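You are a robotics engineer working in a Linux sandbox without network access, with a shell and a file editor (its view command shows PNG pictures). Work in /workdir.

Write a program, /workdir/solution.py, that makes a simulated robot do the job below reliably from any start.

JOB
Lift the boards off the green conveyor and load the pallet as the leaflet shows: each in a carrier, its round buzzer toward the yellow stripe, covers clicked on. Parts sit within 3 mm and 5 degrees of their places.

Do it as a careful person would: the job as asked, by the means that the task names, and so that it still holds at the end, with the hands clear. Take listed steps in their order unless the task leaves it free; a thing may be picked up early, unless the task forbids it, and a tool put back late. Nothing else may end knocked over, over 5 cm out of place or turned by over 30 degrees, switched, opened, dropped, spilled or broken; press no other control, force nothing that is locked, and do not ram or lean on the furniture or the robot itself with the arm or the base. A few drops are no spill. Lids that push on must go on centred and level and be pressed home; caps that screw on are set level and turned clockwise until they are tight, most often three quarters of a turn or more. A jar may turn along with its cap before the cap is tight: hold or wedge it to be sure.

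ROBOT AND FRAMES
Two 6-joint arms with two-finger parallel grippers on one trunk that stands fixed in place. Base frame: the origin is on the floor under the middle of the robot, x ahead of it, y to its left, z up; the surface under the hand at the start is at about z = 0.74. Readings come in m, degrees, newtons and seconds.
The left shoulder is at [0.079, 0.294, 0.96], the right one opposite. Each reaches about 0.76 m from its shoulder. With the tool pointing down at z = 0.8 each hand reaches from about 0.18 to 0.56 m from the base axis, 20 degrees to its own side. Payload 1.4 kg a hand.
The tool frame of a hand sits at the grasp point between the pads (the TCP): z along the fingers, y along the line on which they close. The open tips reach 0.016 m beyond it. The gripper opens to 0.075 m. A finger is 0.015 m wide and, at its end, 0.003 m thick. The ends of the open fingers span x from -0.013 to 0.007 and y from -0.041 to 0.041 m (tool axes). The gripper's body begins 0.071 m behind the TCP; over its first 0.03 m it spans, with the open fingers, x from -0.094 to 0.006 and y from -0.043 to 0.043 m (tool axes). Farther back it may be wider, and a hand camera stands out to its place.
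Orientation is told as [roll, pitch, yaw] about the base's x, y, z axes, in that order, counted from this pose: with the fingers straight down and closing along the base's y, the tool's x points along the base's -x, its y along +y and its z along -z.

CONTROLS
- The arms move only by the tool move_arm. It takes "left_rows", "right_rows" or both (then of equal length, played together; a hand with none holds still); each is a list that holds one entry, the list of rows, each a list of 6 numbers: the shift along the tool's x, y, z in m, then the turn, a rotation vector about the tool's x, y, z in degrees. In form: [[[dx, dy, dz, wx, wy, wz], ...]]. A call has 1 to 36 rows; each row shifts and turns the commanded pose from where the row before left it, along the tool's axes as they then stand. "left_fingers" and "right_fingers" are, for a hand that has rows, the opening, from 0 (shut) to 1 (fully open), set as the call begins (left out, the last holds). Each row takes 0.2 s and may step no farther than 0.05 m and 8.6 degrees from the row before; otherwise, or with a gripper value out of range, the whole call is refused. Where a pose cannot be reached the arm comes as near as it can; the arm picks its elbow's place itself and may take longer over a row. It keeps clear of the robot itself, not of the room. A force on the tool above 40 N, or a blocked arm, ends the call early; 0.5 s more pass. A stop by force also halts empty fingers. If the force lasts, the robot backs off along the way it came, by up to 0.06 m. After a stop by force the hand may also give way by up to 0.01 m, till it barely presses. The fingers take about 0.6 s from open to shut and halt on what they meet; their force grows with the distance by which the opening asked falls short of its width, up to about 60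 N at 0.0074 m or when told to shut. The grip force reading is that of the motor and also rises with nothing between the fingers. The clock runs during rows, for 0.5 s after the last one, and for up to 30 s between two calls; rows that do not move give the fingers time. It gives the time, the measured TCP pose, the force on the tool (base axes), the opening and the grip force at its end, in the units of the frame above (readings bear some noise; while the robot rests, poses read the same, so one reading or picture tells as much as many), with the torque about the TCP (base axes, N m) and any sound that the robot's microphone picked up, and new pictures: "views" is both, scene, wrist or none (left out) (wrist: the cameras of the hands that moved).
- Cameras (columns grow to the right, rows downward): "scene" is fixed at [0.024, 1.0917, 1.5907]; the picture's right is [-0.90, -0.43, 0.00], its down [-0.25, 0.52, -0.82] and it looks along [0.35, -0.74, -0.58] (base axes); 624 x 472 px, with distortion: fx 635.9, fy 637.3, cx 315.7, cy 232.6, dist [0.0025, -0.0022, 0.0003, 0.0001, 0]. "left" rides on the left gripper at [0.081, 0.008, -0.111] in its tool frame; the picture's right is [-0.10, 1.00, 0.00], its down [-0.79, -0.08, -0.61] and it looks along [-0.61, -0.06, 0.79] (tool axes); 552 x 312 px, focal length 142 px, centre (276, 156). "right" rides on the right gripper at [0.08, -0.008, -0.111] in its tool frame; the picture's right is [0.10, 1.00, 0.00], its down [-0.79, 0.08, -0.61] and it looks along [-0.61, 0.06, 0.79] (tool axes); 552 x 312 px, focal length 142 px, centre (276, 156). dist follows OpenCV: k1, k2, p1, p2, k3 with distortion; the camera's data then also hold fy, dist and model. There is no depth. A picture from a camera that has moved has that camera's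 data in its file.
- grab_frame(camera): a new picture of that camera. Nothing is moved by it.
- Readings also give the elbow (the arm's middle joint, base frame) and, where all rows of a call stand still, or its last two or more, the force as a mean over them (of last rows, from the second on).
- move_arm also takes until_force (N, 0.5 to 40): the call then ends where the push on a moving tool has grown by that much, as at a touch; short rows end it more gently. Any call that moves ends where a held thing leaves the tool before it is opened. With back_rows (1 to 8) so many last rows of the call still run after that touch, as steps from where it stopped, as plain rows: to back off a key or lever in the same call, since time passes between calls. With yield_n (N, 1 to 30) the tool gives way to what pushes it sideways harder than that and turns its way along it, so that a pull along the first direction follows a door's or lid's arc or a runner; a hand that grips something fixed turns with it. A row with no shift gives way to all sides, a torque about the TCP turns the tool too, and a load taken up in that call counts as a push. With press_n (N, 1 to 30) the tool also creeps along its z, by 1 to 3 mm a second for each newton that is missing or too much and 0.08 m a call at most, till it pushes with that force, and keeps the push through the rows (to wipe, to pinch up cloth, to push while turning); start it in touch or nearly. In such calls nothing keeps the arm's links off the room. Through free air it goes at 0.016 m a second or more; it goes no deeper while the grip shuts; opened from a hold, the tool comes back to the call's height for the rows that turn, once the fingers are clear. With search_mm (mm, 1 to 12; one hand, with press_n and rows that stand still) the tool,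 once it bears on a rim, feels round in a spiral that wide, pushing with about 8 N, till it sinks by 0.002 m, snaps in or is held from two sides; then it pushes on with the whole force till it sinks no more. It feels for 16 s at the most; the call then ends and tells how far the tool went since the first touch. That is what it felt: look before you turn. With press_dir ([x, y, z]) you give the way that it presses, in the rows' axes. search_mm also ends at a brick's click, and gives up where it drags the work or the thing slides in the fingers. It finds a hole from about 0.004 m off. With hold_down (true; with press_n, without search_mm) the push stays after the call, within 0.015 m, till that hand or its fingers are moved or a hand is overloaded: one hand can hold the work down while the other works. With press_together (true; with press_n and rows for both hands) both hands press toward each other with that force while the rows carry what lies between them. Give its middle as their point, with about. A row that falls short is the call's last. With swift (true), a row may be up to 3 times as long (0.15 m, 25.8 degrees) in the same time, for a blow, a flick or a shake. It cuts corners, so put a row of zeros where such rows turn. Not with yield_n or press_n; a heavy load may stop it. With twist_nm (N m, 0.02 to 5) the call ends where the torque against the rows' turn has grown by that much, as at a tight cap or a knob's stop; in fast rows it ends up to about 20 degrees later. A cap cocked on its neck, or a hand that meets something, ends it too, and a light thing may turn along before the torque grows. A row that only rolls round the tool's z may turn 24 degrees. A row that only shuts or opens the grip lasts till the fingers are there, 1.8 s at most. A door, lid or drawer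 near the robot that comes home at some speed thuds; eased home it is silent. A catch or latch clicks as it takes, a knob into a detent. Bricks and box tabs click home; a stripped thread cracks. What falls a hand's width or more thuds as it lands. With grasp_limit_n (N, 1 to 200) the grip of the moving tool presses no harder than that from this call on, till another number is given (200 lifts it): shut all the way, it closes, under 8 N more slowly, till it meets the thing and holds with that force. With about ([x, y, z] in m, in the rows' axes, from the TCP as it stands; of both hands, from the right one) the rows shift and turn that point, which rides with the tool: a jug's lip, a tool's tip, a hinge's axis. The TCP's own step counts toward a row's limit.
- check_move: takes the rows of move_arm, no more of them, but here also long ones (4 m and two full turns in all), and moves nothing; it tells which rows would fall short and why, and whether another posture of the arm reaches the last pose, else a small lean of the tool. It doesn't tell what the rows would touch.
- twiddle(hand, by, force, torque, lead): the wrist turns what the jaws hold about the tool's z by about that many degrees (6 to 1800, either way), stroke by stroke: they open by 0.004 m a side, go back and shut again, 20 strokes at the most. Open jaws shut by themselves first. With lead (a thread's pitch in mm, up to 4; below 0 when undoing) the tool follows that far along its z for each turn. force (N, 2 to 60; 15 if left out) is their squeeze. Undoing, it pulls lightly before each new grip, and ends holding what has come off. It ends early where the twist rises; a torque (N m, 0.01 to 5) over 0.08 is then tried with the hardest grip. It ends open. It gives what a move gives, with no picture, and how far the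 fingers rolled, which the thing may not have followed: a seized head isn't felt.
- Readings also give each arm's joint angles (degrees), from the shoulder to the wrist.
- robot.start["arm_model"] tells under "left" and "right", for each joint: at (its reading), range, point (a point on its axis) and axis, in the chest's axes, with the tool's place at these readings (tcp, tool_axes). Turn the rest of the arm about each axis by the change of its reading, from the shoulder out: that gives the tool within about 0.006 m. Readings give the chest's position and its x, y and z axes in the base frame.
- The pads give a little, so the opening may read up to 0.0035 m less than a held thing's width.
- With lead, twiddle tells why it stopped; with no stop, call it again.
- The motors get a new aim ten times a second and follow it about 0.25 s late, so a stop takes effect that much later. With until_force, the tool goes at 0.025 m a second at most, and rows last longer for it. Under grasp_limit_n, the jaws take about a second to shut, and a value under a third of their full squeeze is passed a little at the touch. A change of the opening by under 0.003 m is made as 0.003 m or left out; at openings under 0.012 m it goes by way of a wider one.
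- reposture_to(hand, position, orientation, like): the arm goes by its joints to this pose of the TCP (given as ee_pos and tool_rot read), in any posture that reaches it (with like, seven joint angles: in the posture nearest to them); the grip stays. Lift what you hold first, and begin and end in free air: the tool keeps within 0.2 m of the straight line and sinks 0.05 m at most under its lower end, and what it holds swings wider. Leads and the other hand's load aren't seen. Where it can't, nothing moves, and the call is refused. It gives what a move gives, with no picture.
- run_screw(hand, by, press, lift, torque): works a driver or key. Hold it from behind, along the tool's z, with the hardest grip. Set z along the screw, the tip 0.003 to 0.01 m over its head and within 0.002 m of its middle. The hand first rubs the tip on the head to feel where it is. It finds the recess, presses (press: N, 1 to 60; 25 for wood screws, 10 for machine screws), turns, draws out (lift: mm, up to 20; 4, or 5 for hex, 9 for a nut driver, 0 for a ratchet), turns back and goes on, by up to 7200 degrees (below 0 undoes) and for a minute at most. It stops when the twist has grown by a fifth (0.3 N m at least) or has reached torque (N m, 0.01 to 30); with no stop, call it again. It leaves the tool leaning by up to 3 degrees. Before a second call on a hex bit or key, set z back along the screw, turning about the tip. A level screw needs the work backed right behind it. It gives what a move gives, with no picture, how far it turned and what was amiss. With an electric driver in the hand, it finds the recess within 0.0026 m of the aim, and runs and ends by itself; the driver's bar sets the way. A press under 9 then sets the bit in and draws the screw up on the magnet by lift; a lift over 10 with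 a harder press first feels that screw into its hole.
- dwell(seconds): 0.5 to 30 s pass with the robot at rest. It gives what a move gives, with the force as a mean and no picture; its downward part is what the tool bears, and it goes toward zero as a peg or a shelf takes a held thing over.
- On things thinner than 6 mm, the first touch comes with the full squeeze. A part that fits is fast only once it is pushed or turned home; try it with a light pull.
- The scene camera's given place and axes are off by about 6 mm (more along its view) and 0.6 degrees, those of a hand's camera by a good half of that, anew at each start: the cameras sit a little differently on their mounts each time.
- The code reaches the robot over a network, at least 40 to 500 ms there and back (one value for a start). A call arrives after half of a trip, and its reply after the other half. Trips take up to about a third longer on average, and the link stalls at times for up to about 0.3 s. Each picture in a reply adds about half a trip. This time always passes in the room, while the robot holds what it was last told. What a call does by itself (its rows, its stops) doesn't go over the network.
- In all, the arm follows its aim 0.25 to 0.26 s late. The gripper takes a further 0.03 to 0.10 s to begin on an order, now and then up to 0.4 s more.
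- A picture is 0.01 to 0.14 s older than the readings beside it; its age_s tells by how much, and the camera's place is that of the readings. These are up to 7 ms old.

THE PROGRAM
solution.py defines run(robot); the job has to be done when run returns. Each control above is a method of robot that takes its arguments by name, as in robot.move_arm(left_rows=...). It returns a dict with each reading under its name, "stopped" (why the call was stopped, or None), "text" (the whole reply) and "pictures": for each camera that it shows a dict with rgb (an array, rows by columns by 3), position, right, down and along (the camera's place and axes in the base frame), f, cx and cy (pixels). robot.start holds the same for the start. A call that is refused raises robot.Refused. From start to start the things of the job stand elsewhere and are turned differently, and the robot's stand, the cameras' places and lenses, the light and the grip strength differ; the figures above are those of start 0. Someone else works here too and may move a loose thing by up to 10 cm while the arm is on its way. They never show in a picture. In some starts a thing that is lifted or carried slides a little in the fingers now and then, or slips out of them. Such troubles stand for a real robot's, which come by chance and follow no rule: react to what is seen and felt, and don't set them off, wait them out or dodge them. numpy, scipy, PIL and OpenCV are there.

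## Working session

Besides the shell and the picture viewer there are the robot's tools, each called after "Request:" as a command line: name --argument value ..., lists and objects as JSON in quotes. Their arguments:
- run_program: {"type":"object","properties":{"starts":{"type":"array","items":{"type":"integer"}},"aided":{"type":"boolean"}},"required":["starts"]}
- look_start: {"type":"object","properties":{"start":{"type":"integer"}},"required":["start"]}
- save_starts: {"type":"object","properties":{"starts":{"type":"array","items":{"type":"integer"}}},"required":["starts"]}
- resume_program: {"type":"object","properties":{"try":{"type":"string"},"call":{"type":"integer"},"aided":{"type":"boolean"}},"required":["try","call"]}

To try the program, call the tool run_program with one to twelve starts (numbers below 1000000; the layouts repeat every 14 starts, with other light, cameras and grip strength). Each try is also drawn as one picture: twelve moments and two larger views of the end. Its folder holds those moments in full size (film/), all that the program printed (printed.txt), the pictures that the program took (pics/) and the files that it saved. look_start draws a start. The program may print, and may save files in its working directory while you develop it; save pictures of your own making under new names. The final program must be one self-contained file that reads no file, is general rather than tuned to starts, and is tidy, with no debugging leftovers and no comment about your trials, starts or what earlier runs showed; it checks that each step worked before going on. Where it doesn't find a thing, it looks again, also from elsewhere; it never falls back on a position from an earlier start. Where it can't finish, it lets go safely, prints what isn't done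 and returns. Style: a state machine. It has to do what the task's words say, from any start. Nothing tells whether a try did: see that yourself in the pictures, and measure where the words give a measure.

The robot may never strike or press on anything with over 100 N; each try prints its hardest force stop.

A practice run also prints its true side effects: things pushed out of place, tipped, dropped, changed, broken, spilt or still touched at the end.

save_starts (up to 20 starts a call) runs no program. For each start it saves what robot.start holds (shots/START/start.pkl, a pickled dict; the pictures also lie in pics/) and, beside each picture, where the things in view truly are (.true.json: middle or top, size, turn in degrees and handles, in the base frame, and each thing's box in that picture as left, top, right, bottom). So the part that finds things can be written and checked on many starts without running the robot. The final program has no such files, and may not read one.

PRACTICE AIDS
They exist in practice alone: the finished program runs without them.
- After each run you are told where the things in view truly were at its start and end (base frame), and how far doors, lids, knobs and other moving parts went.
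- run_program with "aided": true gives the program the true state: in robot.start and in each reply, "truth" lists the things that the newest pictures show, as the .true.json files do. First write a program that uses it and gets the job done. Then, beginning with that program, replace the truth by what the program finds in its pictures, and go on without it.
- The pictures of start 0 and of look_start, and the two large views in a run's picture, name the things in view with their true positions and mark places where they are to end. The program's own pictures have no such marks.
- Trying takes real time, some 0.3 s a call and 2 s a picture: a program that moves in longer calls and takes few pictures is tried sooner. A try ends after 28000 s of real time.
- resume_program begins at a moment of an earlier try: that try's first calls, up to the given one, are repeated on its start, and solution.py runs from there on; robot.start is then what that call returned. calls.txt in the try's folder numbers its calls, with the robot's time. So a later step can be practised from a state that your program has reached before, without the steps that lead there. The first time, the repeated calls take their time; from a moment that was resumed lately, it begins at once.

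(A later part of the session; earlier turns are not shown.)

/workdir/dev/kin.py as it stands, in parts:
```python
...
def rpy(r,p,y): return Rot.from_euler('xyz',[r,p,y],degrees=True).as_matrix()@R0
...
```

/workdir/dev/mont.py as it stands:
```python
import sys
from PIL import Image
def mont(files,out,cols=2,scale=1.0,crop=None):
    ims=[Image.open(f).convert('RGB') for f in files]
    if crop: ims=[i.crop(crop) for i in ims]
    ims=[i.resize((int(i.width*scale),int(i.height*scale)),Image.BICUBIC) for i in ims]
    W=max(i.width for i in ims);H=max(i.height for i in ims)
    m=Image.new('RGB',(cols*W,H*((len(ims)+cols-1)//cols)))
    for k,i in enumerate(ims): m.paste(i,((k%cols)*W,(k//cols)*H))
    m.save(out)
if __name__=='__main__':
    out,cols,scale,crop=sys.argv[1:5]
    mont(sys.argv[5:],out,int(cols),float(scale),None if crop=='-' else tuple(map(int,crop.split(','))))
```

View /tmp/a.png

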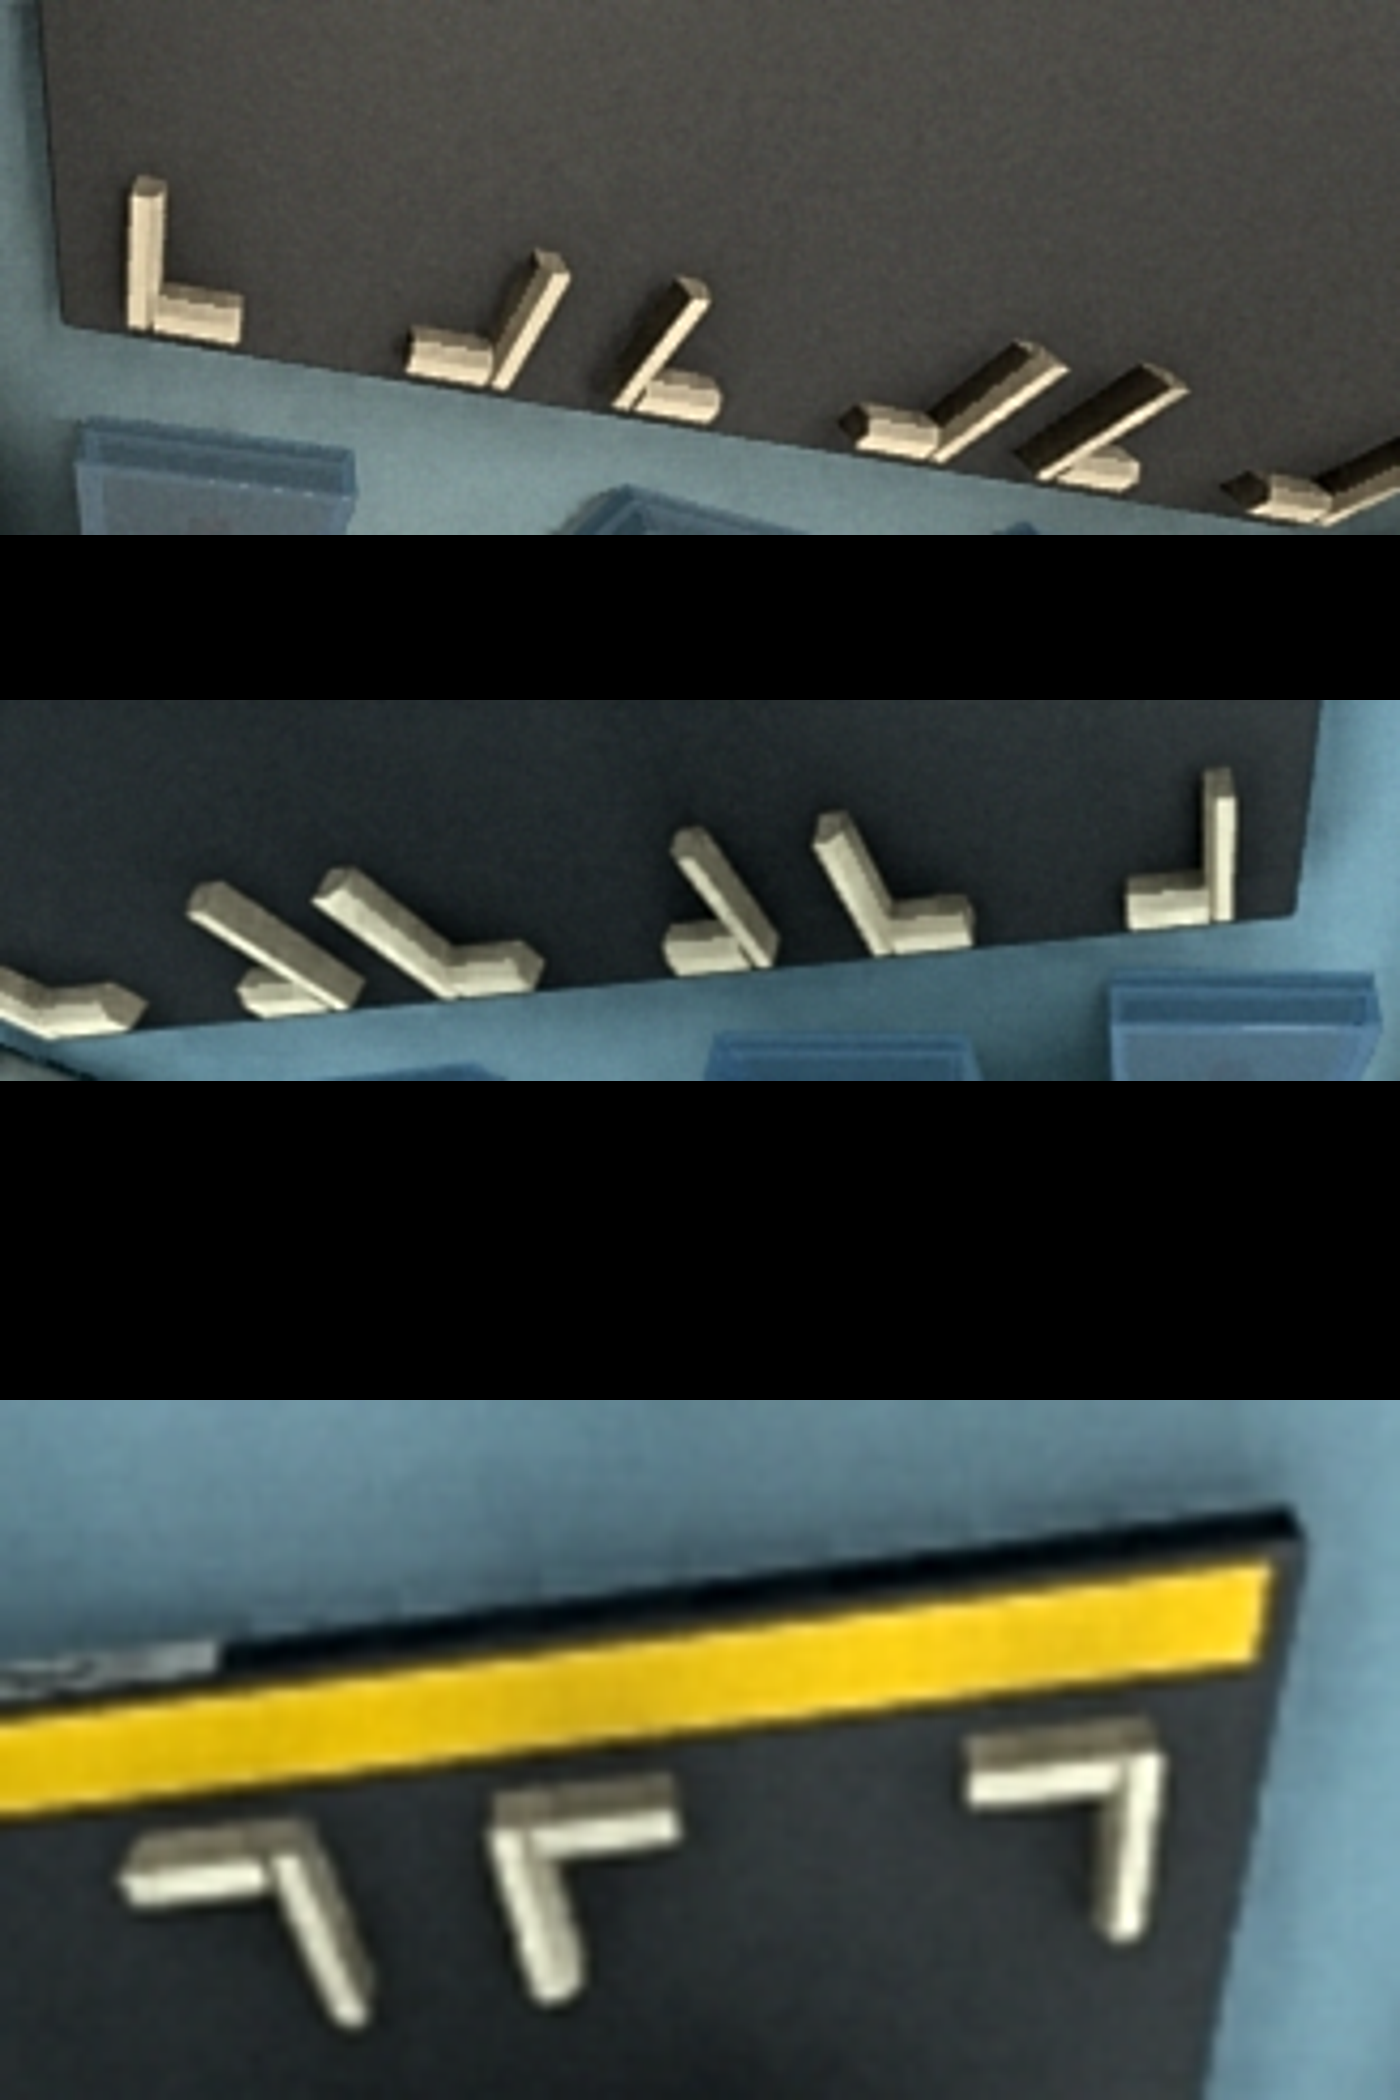

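Request:
save_starts --starts '[14,15,16,17,18,19,20,21,22,23,24,25,26,27,28,29,30,31,32,33]'

```text
shots/14: start.pkl, pics/000_scene.true.json, pics/000_right.true.json, pics/000_left.true.json
shots/15: start.pkl, pics/000_scene.true.json, pics/000_right.true.json, pics/000_left.true.json
shots/16: start.pkl, pics/000_scene.true.json, pics/000_right.true.json, pics/000_left.true.json
shots/17: start.pkl, pics/000_scene.true.json, pics/000_right.true.json, pics/000_left.true.json
shots/18: start.pkl, pics/000_scene.true.json, pics/000_right.true.json, pics/000_left.true.json
shots/19: start.pkl, pics/000_scene.true.json, pics/000_right.true.json, pics/000_left.true.json
shots/20: start.pkl, pics/000_scene.true.json, pics/000_right.true.json, pics/000_left.true.json
shots/21: start.pkl, pics/000_scene.true.json, pics/000_right.true.json, pics/000_left.true.json
shots/22: start.pkl, pics/000_scene.true.json, pics/000_right.true.json, pics/000_left.true.json
shots/23: start.pkl, pics/000_scene.true.json, pics/000_right.true.json, pics/000_left.true.json
shots/24: start.pkl, pics/000_scene.true.json, pics/000_right.true.json, pics/000_left.true.json
shots/25: start.pkl, pics/000_scene.true.json, pics/000_right.true.json, pics/000_left.true.json
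shots/26: start.pkl, pics/000_scene.true.json, pics/000_right.true.json, pics/000_left.true.json
shots/27: start.pkl, pics/000_scene.true.json, pics/000_right.true.json, pics/000_left.true.json
shots/28: start.pkl, pics/000_scene.true.json, pics/000_right.true.json, pics/000_left.true.json
shots/29: start.pkl, pics/000_scene.true.json, pics/000_right.true.json, pics/000_left.true.json
shots/30: start.pkl, pics/000_scene.true.json, pics/000_right.true.json, pics/000_left.true.json
shots/31: start.pkl, pics/000_scene.true.json, pics/000_right.true.json, pics/000_left.true.json
shots/32: start.pkl, pics/000_scene.true.json, pics/000_right.true.json, pics/000_left.true.json
shots/33: start.pkl, pics/000_scene.true.json, pics/000_right.true.json, pics/000_left.true.json
```

```bash
cd /workdir/dev; cat > t1.py <<'EOF'
import pickle,numpy as np,json
from kin import *
np.set_printoptions(precision=4,suppress=True,linewidth=200)
for s in list(range(0,34,2))+[15,29]:
    d=pickle.load(open(f'../shots/{s}/start.pkl','rb'))
    P=d['pictures']; sc=P['scene']
    o=f"{s} scene {sc['position']} {sc['rgb'].shape[:2]} f{sc['f']:.0f} {sc.get('dist')}"
    for h in('left','right'):
        p=P[h];R=rpy(*d[h+'_tool_rot'])
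        o+=f" | {p['rgb'].shape[:2]} f{p['f']} {p['cx']} {p.get('dist')} {R.T@(p['position']-d[h+'_ee_pos'])}"
    print(o)
for s in (0,14,28):
    print([(t['centre'],t['yaw']) for t in json.load(open(f'../shots/{s}/pics/000_scene.true.json'))['things']][:5])
EOF
python3 t1.py; cd ..; python3 dev/mont.py /tmp/a.png 4 0.7 - $(for s in 1 2 3 4 5 6 7 8 9 10 11 12 13 14 15 16 17 18 19 20; do echo shots/$s/pics/000_right.png; done)
```

```text
0 scene [0.024  1.0917 1.5907] (472, 624) f636 [ 0.0025 -0.0022  0.0003  0.0001  0.    ] | (312, 552) f142.3 276.0 None [ 0.0807  0.0085 -0.1096] | (312, 552) f142.3 276.0 None [ 0.0801 -0.0083 -0.1109]
2 scene [0.083  0.1383 2.2207] (472, 624) f636 [ 0.0025 -0.0022  0.0003  0.0001  0.    ] | (312, 552) f142.3 276.0 None [ 0.0808  0.0077 -0.11  ] | (312, 552) f142.3 276.0 None [ 0.0801 -0.0076 -0.1111]
4 scene [-0.0563  0.1454  2.1626] (472, 624) f636 [ 0.0025 -0.0022  0.0003  0.0001  0.    ] | (312, 552) f142.3 276.0 None [ 0.0803  0.0076 -0.1098] | (312, 552) f142.3 276.0 None [ 0.0805 -0.0077 -0.1111]
6 scene [ 0.2968 -0.7227  1.4277] (472, 624) f424 [ 0.0025 -0.0022  0.0003  0.0001  0.    ] | (312, 552) f142.3 276.0 None [ 0.0806  0.0077 -0.1095] | (312, 552) f142.3 276.0 None [ 0.0801 -0.0078 -0.1108]
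8 scene [0.1013 0.3649 2.1693] (472, 624) f636 [ 0.0025 -0.0022  0.0003  0.0001  0.    ] | (312, 552) f142.3 276.0 None [ 0.0805  0.0085 -0.1098] | (312, 552) f142.3 276.0 None [ 0.0798 -0.0081 -0.111 ]
10 scene [0.2304 0.1857 1.8502] (472, 624) f548 [ 0.0025 -0.0022  0.0003  0.0001  0.    ] | (312, 552) f142.3 276.0 None [ 0.0805  0.0079 -0.1098] | (312, 552) f142.3 276.0 None [ 0.0798 -0.0077 -0.111 ]
12 scene [ 0.2794 -0.0071  1.8512] (472, 624) f594 [ 0.0025 -0.0022  0.0003  0.0001  0.    ] | (312, 552) f142.3 276.0 None [ 0.0805  0.0078 -0.1103] | (312, 552) f142.3 276.0 None [ 0.0804 -0.0084 -0.111 ]
14 scene [0.2002 0.2926 1.843 ] (472, 624) f527 [ 0.0025 -0.0022  0.0003  0.0001  0.    ] | (312, 552) f142.3 276.0 None [ 0.0802  0.0075 -0.11  ] | (312, 552) f142.3 276.0 None [ 0.0807 -0.0078 -0.1108]
16 scene [0.2502 0.108  1.9053] (472, 624) f550 [ 0.0025 -0.0022  0.0003  0.0001  0.    ] | (312, 552) f142.3 276.0 None [ 0.0803  0.0075 -0.1101] | (312, 552) f142.3 276.0 None [ 0.0806 -0.008  -0.1109]
18 scene [0.2047 0.2486 1.8602] (472, 624) f509 [ 0.0025 -0.0022  0.0003  0.0001  0.    ] | (312, 552) f142.3 276.0 None [ 0.0804  0.0074 -0.1096] | (312, 552) f142.3 276.0 None [ 0.0807 -0.0079 -0.1109]
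20 scene [ 0.2124 -0.1671  1.8135] (472, 624) f570 [ 0.0025 -0.0022  0.0003  0.0001  0.    ] | (312, 552) f142.3 276.0 None [ 0.0803  0.0083 -0.1099] | (312, 552) f142.3 276.0 None [ 0.0802 -0.0083 -0.1106]
22 scene [0.1405 0.1874 1.8507] (472, 624) f520 [ 0.0025 -0.0022  0.0003  0.0001  0.    ] | (312, 552) f142.3 276.0 None [ 0.0802  0.0082 -0.1101] | (312, 552) f142.3 276.0 None [ 0.0807 -0.0079 -0.1109]
24 scene [0.2705 0.3201 1.8271] (472, 624) f490 [ 0.0025 -0.0022  0.0003  0.0001  0.    ] | (312, 552) f142.3 276.0 None [ 0.0807  0.0075 -0.1095] | (312, 552) f142.3 276.0 None [ 0.0804 -0.0075 -0.1111]
26 scene [0.1551 0.2189 1.816 ] (472, 624) f508 [ 0.0025 -0.0022  0.0003  0.0001  0.    ] | (312, 552) f142.3 276.0 None [ 0.0801  0.0079 -0.1103] | (312, 552) f142.3 276.0 None [ 0.0805 -0.0079 -0.1106]
28 scene [0.1867 0.1023 1.8785] (472, 624) f512 [ 0.0025 -0.0022  0.0003  0.0001  0.    ] | (312, 552) f142.3 276.0 None [ 0.0804  0.0077 -0.11  ] | (312, 552) f142.3 276.0 None [ 0.0807 -0.008  -0.1107]
30 scene [ 0.209  -0.2971  1.8507] (472, 624) f444 [ 0.0025 -0.0022  0.0003  0.0001  0.    ] | (312, 552) f142.3 276.0 None [ 0.0802  0.008  -0.1097] | (312, 552) f142.3 276.0 None [ 0.0805 -0.0083 -0.1108]
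32 scene [0.2974 0.2678 1.8754] (472, 624) f432 [ 0.0025 -0.0022  0.0003  0.0001  0.    ] | (312, 552) f142.3 276.0 None [ 0.0803  0.0074 -0.1097] | (312, 552) f142.3 276.0 None [ 0.0808 -0.0078 -0.1108]
15 scene [0.0916 0.3786 2.1387] (472, 624) f636 [ 0.0025 -0.0022  0.0003  0.0001  0.    ] | (312, 552) f142.3 276.0 None [ 0.0801  0.0079 -0.11  ] | (312, 552) f142.3 276.0 None [ 0.0807 -0.0078 -0.1108]
29 scene [-0.0433 -0.1468  2.1309] (472, 624) f636 [ 0.0025 -0.0022  0.0003  0.0001  0.    ] | (312, 552) f142.3 276.0 None [ 0.0808  0.0081 -0.1097] | (312, 552) f142.3 276.0 None [ 0.0799 -0.0082 -0.1108]
[([0.449, -0.02, 0.751], -91.0), ([0.562, -0.252, 0.753], -84.0), ([0.431, -0.288, 0.753], -82.0), ([0.392, -0.46, 0.753], -100.0), ([0.512, 0.374, 0.805], -87.0)]
[([0.449, -0.02, 0.751], -91.0), ([0.562, -0.252, 0.753], -84.0), ([0.431, -0.288, 0.753], -82.0), ([0.392, -0.46, 0.753], -100.0), ([0.512, 0.374, 0.805], -87.0)]
[([0.449, -0.02, 0.751], -91.0), ([0.562, -0.252, 0.753], -84.0), ([0.431, -0.288, 0.753], -82.0), ([0.392, -0.46, 0.753], -100.0), ([0.512, 0.374, 0.805], -87.0)]
```

View /tmp/a.png

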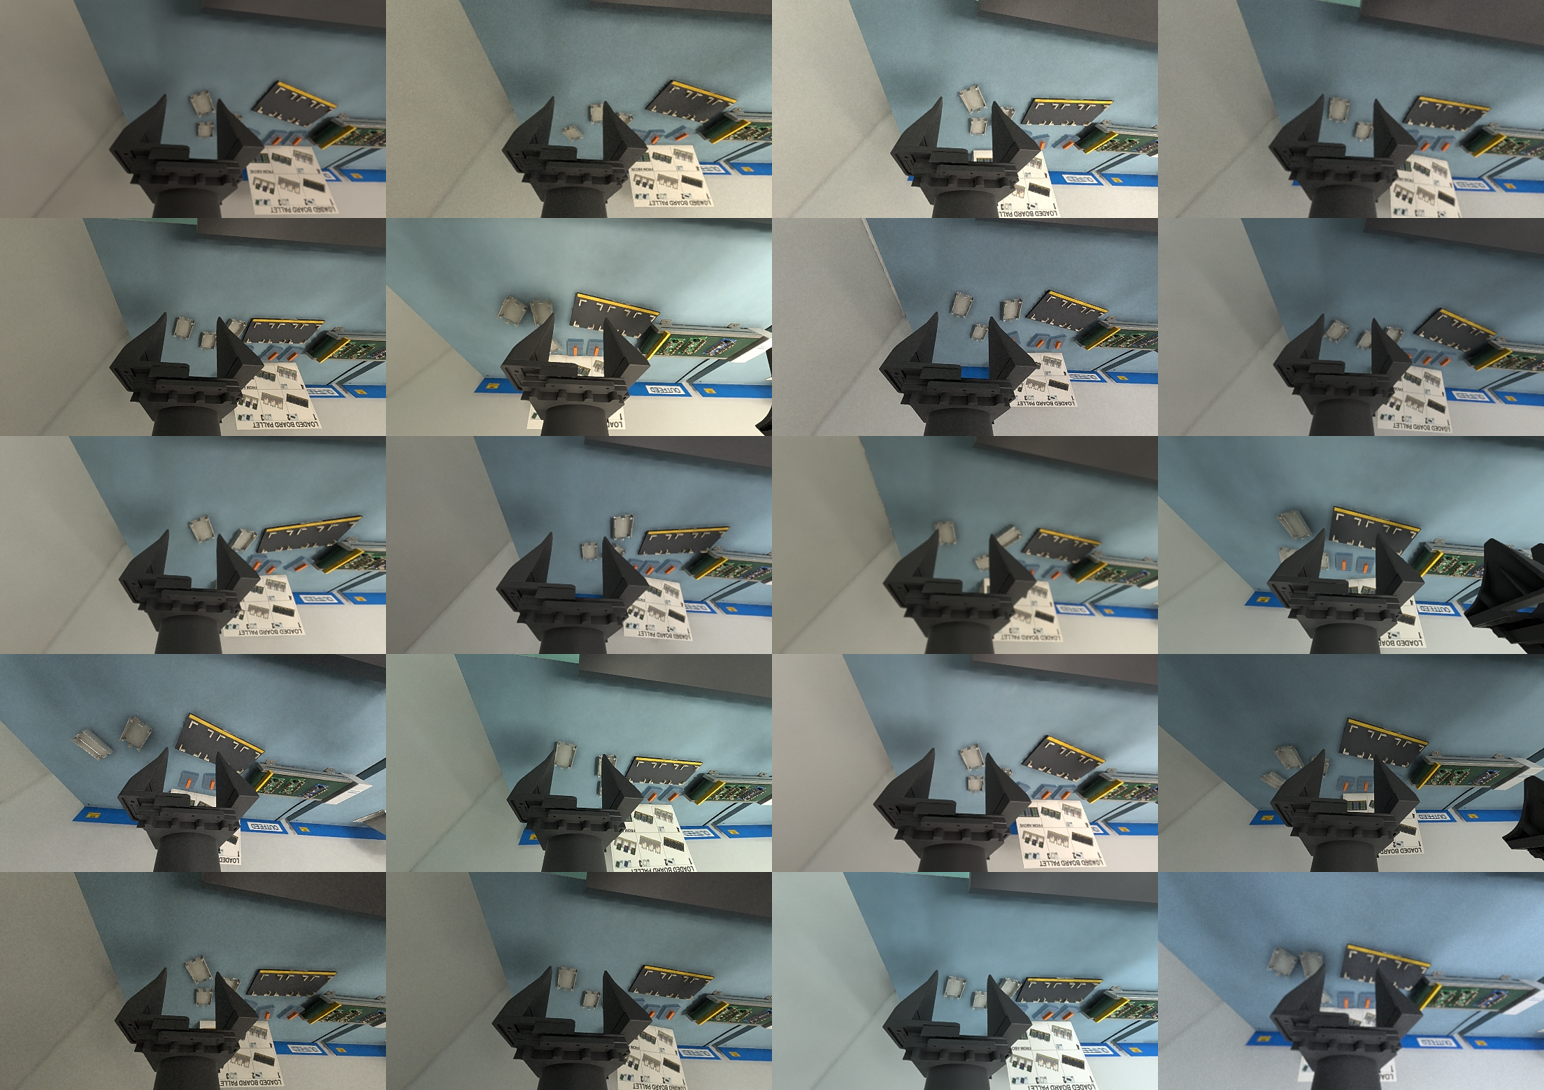

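```bash
cd /workdir/dev; cat > vis.py <<'EOF'
import numpy as np, cv2, pickle, json
from scipy.spatial.transform import Rotation as Rot
from scipy.spatial import ConvexHull
np.set_printoptions(precision=2,suppress=True,linewidth=200)
DOWN=np.diag([-1.,1,-1])
def pose(p=(0,0,0),R=np.eye(3)):
    T=np.eye(4);T[:3,:3]=R;T[:3,3]=p;return T
def eul(r,p,y): return Rot.from_euler('xyz',[r,p,y],degrees=True).as_matrix()
def inv(T): return pose(-T[:3,:3].T@T[:3,3],T[:3,:3].T)
def ap(T,P): return np.asarray(P)@T[:3,:3].T+T[:3,3]
def nudge(T,d): return T@pose(d[:3],Rot.from_rotvec(d[3:]).as_matrix())
def diff(A,B):
    D=inv(A)@B; return np.r_[D[:3,3],Rot.from_matrix(D[:3,:3]).as_rotvec()]
def show(T): return np.r_[T[:3,3]*1000,Rot.from_matrix(T[:3,:3]).as_euler('xyz',degrees=True)]
def tool(r,h): return pose(r[h+'_ee_pos'],eul(*r[h+'_tool_rot'])@DOWN)

class Shape:
    def __init__(s): s.edges=[];s.solids=[];s.tags=[]
    def line(s,pts,closed=False,tag=''):
        pts=np.array(pts,float)/1000
        e=list(zip(pts,np.roll(pts,-1,0)))[:None if closed else -1]
        s.edges+=e; s.tags+=[tag]*len(e)
    def solid(s,pts):
        eq=ConvexHull(np.array(pts,float)/1000).equations
        eq=eq[np.unique(eq.round(6),axis=0,return_index=True)[1]]
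        s.solids.append(eq)
    def prism(s,A,B,solid=True,tag=''):
        s.line(A,True,tag);s.line(B,True,tag)
        for a,b in zip(A,B): s.line([a,b],tag=tag)
        if solid: s.solid(list(A)+list(B))
    def box(s,x,y,z,solid=True,edges=True,tag=''):
        A,B=[[(x[0],y[0],h),(x[1],y[0],h),(x[1],y[1],h),(x[0],y[1],h)] for h in z]
        if edges: s.prism(A,B,solid,tag)
        else: s.solid(A+B)
    def done(s):
        s.E=np.array(s.edges); s.tags=np.array(s.tags)
        n=max([len(e) for e in s.solids],default=1)
        s.S=np.array([np.vstack([e]+[e[:1]]*(n-len(e))) for e in s.solids]).reshape(-1,n,4)
        return s
    def hides(s,eye,P,margin=-0.00015):
        if not len(s.S): return np.zeros(len(P),bool)
        a=s.S[...,:3]@eye+s.S[...,3]-margin
        b=np.einsum('spk,nk->nsp',s.S[...,:3],P-eye)
        t=-a/np.where(np.abs(b)<1e-12,1e-12,b)
        lo=np.where(b<0,t,0).max(2); hi=np.where(b>=0,t,1).min(2)
        return (np.maximum(lo,0)<np.minimum(hi,1)).any(1)
def ring(x,y,z,r,n=10): return [(x+r*np.cos(a),y+r*np.sin(a),z) for a in np.arange(n)*2*np.pi/n]

class View:
    def __init__(s,p):
        s.rgb=np.asarray(p['rgb'])[...,:3].astype(np.float32); s.f=np.array([p['f'],p.get('fy',p['f'])]); s.c=np.array([p['cx'],p['cy']])-0.5
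        s.T=pose(p['position'],Rot.from_matrix(np.array([p['right'],p['down'],p['along']]).T).as_matrix())
        s.size=np.array(s.rgb.shape[1::-1]); s.mask=np.zeros(s.rgb.shape[:2],np.uint8)
        s.smooth=cv2.GaussianBlur(s.rgb,(0,0),0.5)
    def px(s,Pc): return Pc[...,:2]/np.maximum(Pc[...,2:],1e-3)*s.f+s.c
    def at(s,img,uv):
        uv=uv.astype(np.float32); sh=uv.shape[:-1]; uv=uv.reshape(len(uv),-1,2)
        return cv2.remap(img,uv[...,0],uv[...,1],cv2.INTER_CUBIC if img.dtype!=np.uint8 else cv2.INTER_NEAREST,borderMode=cv2.BORDER_REPLICATE).reshape(sh+img.shape[2:])

def samples(v,shape,Tco,others=(),step=2.0):
    E=ap(Tco,shape.E); ok=(E[...,2]>0.01).all(1)
    uv=v.px(E); L=np.linalg.norm(uv[:,1]-uv[:,0],axis=1)
    n=np.where(ok,np.minimum(L/step,300),0).astype(int)
    e=np.repeat(np.arange(len(n)),n); t=(np.arange(n.sum())-np.repeat(np.cumsum(n)-n,n)+.5)/n[e]
    za,zb=E[e,0,2],E[e,1,2]; t=t*za/(t*za+(1-t)*zb)
    Pc=E[e,0]+(E[e,1]-E[e,0])*t[:,None]; q=v.px(Pc)
    k=((q>4)&(q<v.size-5)).all(1)
    if k.any(): k[k]=v.at(v.mask,q[k])==0
    for sh,T in [(shape,Tco)]+list(others):
        Ti=inv(T); k[k]=~sh.hides(Ti[:3,3],ap(Ti,Pc[k]))
    d=(uv[:,1]-uv[:,0])[e[k]]/L[e[k],None]
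    return e[k],t[k],np.c_[-d[:,1],d[:,0]]
def points(shape,e,t): return shape.E[e,0]+(shape.E[e,1]-shape.E[e,0])*t[:,None]
def measure(v,q,n,r):
    ts=np.arange(-r-1,r+1.01,0.5)
    I=v.at(v.smooth,q[:,None]+ts[None,:,None]*n[:,None])
    g=np.linalg.norm(I[:,2:]-I[:,:-2],axis=2); ts=ts[1:-1]
    a,b,c=g[:,:-2],g[:,1:-1],g[:,2:]; ts=ts[1:-1]
    pk=(b>=a)&(b>c)
    sc=np.where(pk,np.sqrt(b)*np.exp(-0.5*(ts/(0.6*r))**2),0); j=sc.argmax(1); i=np.arange(len(q))
    a,b,c=a[i,j],b[i,j],c[i,j]
    off=ts[j]+0.25*(a-c)/np.minimum(a-2*b+c,-1e-6)
    w=np.where(sc[i,j]>0,np.clip((b-4)/20,0,1),0)
    return np.where(w>0,off,0),w
def fit(v,shape,Tco,sig,radii=(5,4,3,3,2,2,1.5,1.5),others=(),step=2.):
    T0=Tco;T=Tco
    for r in radii:
        e,t,n=samples(v,shape,T,others,step); P=points(shape,e,t)
        if len(e)<10: return T,0,0
        q=v.px(ap(T,P)); off,w=measure(v,q,n,r); tgt=(q*n).sum(1)+off
        for it in range(3):
            f=lambda T:(v.px(ap(T,P))*n).sum(1)
            f0=f(T); res=tgt-f0
            J=np.array([(f(nudge(T,d))-f0)/1e-5 for d in np.eye(6)*1e-5]).T
            W=w/(1+(res/(0.25*r))**2)**2
            H=J.T@(J*W[:,None])+np.diag(1/np.square(sig))
            T=nudge(T,np.linalg.solve(H,J.T@(W*res)+diff(T,T0)/np.square(sig)))
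    return T,float((w*(np.abs(res)<0.5)).sum()/len(w)),len(w)
def draw(v,items,scale=3,box=None,dots=True):
    im=cv2.resize(v.rgb.clip(0,255).astype(np.uint8),None,fx=scale,fy=scale,interpolation=cv2.INTER_CUBIC); Q=[]
    for i,(sh,T) in enumerate(items):
        e,t,n=samples(v,sh,T,[o for j,o in enumerate(items) if j!=i],step=4/scale if scale>3 else 1.5)
        q=(v.px(ap(T,points(sh,e,t)))+.5)*scale-.5; Q.append(q)
        for x,y in q.round().astype(int): im[y,x]=[(255,0,0),(255,0,255),(0,255,0),(0,255,255)][i%4]
    if box=='auto':
        q=np.vstack(Q); lo=np.maximum(q.min(0)-8*scale,0).astype(int); hi=(q.max(0)+8*scale).astype(int); im=im[lo[1]:hi[1],lo[0]:hi[0]]
    elif box: im=im[box[1]*scale:box[3]*scale,box[0]*scale:box[2]*scale]
    return im
def sheet(ims,out='/tmp/a.png',cols=2):
    H=max(i.shape[0] for i in ims);W=max(i.shape[1] for i in ims)
    m=np.zeros((H*((len(ims)+cols-1)//cols),W*cols,3),np.uint8)
    for k,i in enumerate(ims): m[k//cols*H:k//cols*H+i.shape[0],k%cols*W:k%cols*W+i.shape[1]]=i
    cv2.imwrite(out,m[...,::-1])
def darkmask(v):
    """gripper: dark region joined to the bottom of the picture"""
    g=v.smooth; lum=g.mean(2); ref=np.median(lum[285:305,260:300])
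    m=np.zeros(lum.shape,np.uint8)
    cv2.fillPoly(m,[np.array([(232,124),(244,124),(250,200),(305,200),(303,124),(322,124),(390,195),(385,240),(340,311),(215,311),(165,240),(140,205)])],1)
    v.mask=m
EOF
cat > shapes0.py <<'EOF'
from vis import *
PAL=dict(top=12,sx0=-66,sx1=-56,sy=157,cx=4,pitch=100,gx=51,gy=35,th=5,lx=20,ly=15,h1=7,h2=10,ridge=2.5)
def pallet(g=PAL):
    g=type('G',(),g); s=Shape()
    s.box((-68,68),(-160,160),(0,g.top),tag='plate')
    s.line([(g.sx0,-g.sy,g.top+.3),(g.sx1,-g.sy,g.top+.3),(g.sx1,g.sy,g.top+.3),(g.sx0,g.sy,g.top+.3)],True,'stripe')
    prof=[(0,0),(0,g.h1),(g.ridge,g.h2),(g.th,g.h1),(g.th,0)]
    for k in(-1,0,1):
        for a in(-1,1):
            for b in(-1,1):
                s.prism(*[[(g.cx+a*x,k*g.pitch+b*(g.gy+u),g.top+z) for u,z in prof] for x in(g.gx-g.lx,g.gx+getattr(g,'ex',5))],tag='guide')
                s.prism(*[[(g.cx+a*(g.gx+u),k*g.pitch+b*y,g.top+z) for u,z in prof] for y in(g.gy-g.ly,g.gy+getattr(g,'ey',0))],tag='guide')
    return s.done()
EOF
cat > t2.py <<'EOF'
from shapes0 import *
log=pickle.load(open('../runs/002_start0/log.pkl','rb'))
P=pallet(); Tp=pose((.449,-.02,.74),eul(0,0,-1))
ims=[]
for i,h in[(4,'left'),(6,'left'),(13,'right'),(14,'right')]:
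    v=View(log[i]['pictures'][h]); darkmask(v)
    ims.append(draw(v,[(P,inv(v.T)@Tp)],2,box=(0,0,552,200)))
sheet(ims,cols=1)
EOF
python3 t2.py
```

```text
(no output)
```

View /tmp/a.png

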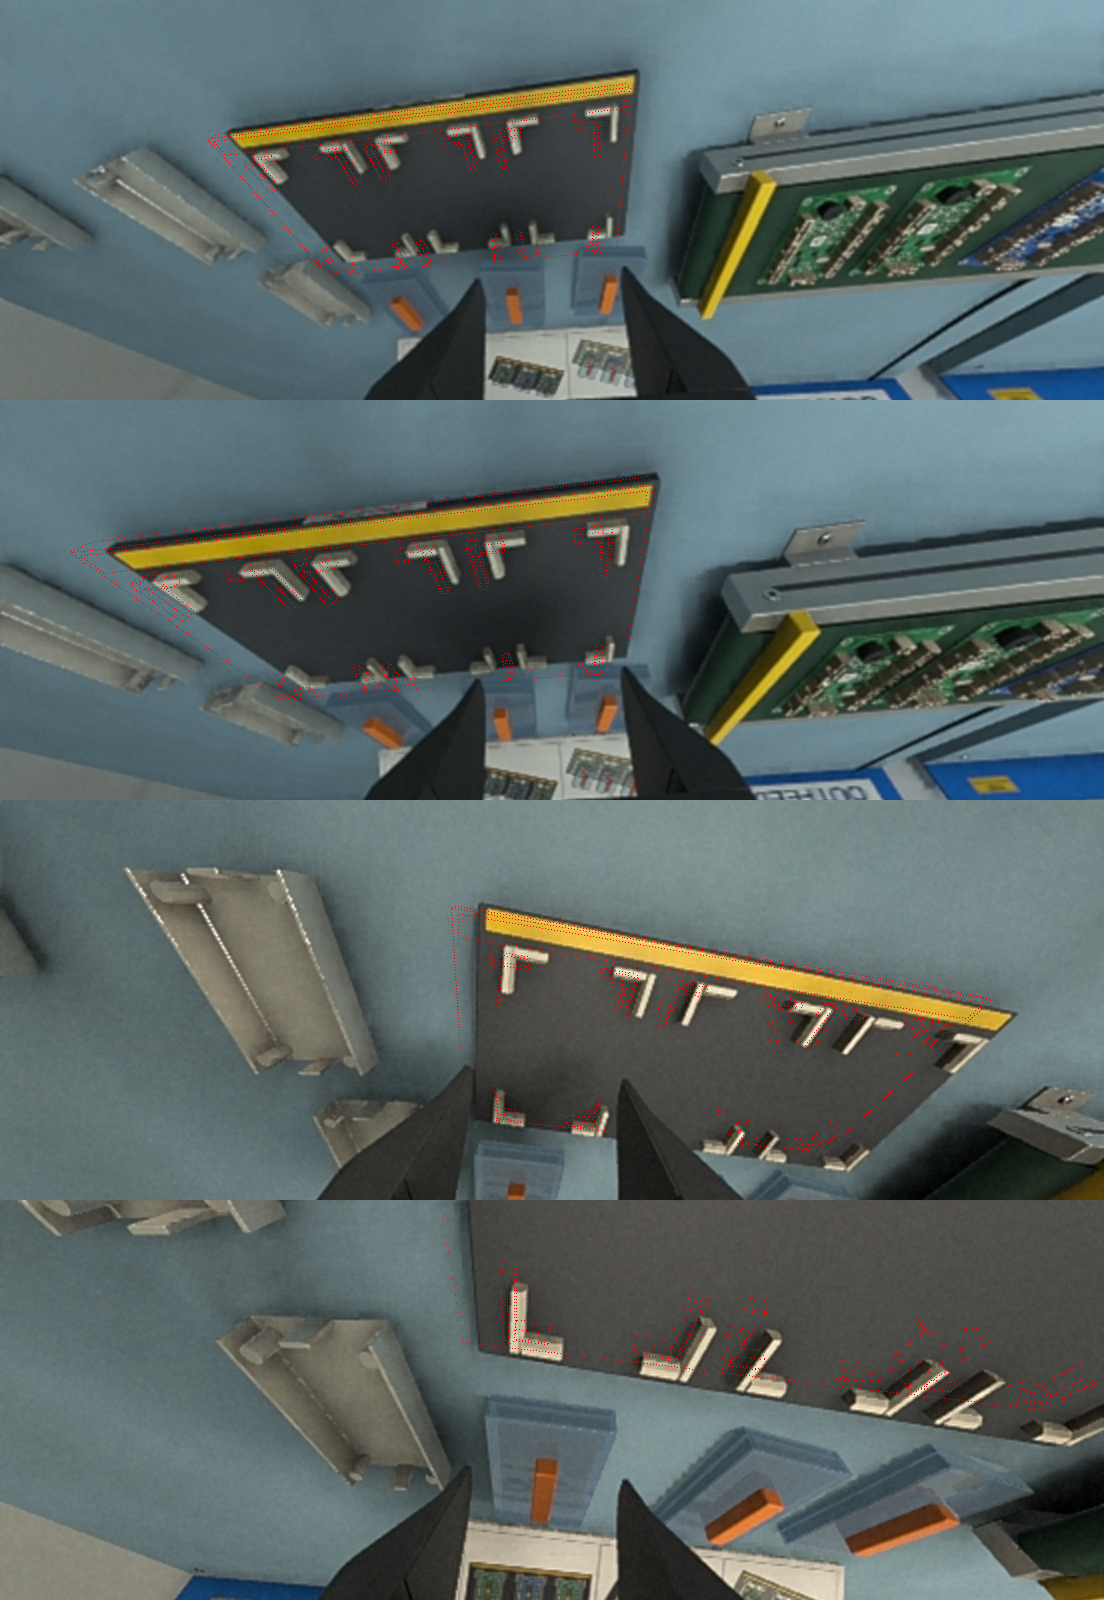

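```bash
cd /workdir/dev; cat >> vis.py <<'EOF'
def pnp(v,P,uv):
    K=np.array([[v.f[0],0,v.c[0]],[0,v.f[1],v.c[1]],[0,0,1]])
    ok,r,t=cv2.solvePnP(np.array(P,float)/1000,np.array(uv,float),K,None,flags=cv2.SOLVEPNP_SQPNP)
    return pose(t.ravel(),Rot.from_rotvec(r.ravel()).as_matrix())
def bundle(make,g,free,obs,radii=(3,3,2,2,2,1.5,1.5,1.5,1.2,1.2),psig=3.,step=1.5,verbose=True):
    """obs: list of [view,Tco,others]; refines shape numbers and poses"""
    g=dict(g);g0=dict(g)
    for r in radii:
        sh=make(g); shs=[make({**g,k:g[k]+.01}) for k in free]
        m=len(free);N=m+6*len(obs);H=np.zeros((N,N));b=np.zeros(N);allr=[]
        for i,o in enumerate(obs):
            v,T=o[:2]; e,t,n=samples(v,sh,T,o[2] if len(o)>2 else (),step); P=points(sh,e,t)
            q=v.px(ap(T,P)); res,w=measure(v,q,n,r); f0=(q*n).sum(1)
            J=np.zeros((len(e),N))
            for k,s2 in enumerate(shs): J[:,k]=((v.px(ap(T,points(s2,e,t)))*n).sum(1)-f0)/.01
            for k,d in enumerate(np.eye(6)*1e-5): J[:,m+6*i+k]=((v.px(ap(nudge(T,d),P))*n).sum(1)-f0)/1e-5
            W=w/(1+(res/(0.35*r))**2)**2; H+=J.T@(J*W[:,None]); b+=J.T@(W*res); allr.append((w*(np.abs(res)<.4)).sum()/w.sum())
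        H[:m,:m]+=np.eye(m)/psig**2; b[:m]+=np.array([g0[k]-g[k] for k in free])/psig**2
        H[m:,m:]+=np.diag(np.tile([1/.02**2]*3+[1/.1**2]*3,len(obs)))
        x=np.linalg.solve(H,b)*1.3
        for k,n_ in enumerate(free): g[n_]+=x[k]
        for i,o in enumerate(obs): o[1]=nudge(o[1],x[m+6*i:m+6*i+6])
    sd=np.sqrt(np.diag(np.linalg.inv(H)))[:m]*.5
    if verbose: print({k:f'{g[k]:.2f}~{s:.2f}' for k,s in zip(free,sd)},np.round(allr,2))
    return g
EOF
cat > t2.py <<'EOF'
from shapes0 import *
log=pickle.load(open('../runs/002_start0/log.pkl','rb'))
P=pallet(); Tp=pose((.449,-.02,.74),eul(0,0,-1))
C=[(-68,-160,12),(-68,160,12),(68,160,12),(68,-160,12)]
obs=[]
for i,h,uv in[(4,'left',[(228,133),(638,73),(623,237),(340,270)]),(6,'left',[(110,155),(659,82),(627,258),(303,295)]),(13,'right',[(480,105),(1017,215),(850,372),(476,327)])]:
    v=View(log[i]['pictures'][h]); darkmask(v); obs.append([v,pnp(v,C,np.array(uv)/2-.25)])
g=dict(PAL,ex=5,ey=0)
g=bundle(pallet,g,['sx0','sx1','sy','cx','pitch','gx','gy'],obs,radii=(4,4,3,3,3,2,2))
g=bundle(pallet,g,['top','sx0','sx1','sy','cx','pitch','gx','gy','th','lx','ly','h1','h2','ex','ey'],obs)
for v,T in obs: print(show(inv(v.T)@Tp@inv(T)))
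pickle.dump((g,obs),open('pal.pkl','wb'))
sheet([draw(v,[(pallet(g),T)],5,box='auto') for v,T in obs[1:]],cols=1)
EOF
python3 t2.py
```

```text
{'sx0': '-68.03~0.03', 'sx1': '-58.26~0.03', 'sy': '156.88~0.23', 'cx': '4.61~0.06', 'pitch': '102.49~0.06', 'gx': '52.94~0.06', 'gy': '34.97~0.04'} [0.53 0.62 0.69]
{'top': '12.83~0.13', 'sx0': '-68.09~0.03', 'sx1': '-58.32~0.04', 'sy': '155.89~0.18', 'cx': '5.31~0.09', 'pitch': '103.96~0.08', 'gx': '53.50~0.08', 'gy': '35.43~0.06', 'th': '5.24~0.06', 'lx': '17.69~0.16', 'ly': '17.13~0.13', 'h1': '6.02~0.12', 'h2': '8.82~0.11', 'ex': '5.16~0.10', 'ey': '0.38~0.21'} [0.7  0.74 0.81]
[ -3.89 -14.81 -14.35  -5.98  -1.05   0.55]
[ -5.75  -5.83 -15.33  -4.39  -0.23   0.47]
[-15.46  13.78   3.95   4.72   0.12  -1.69]
```

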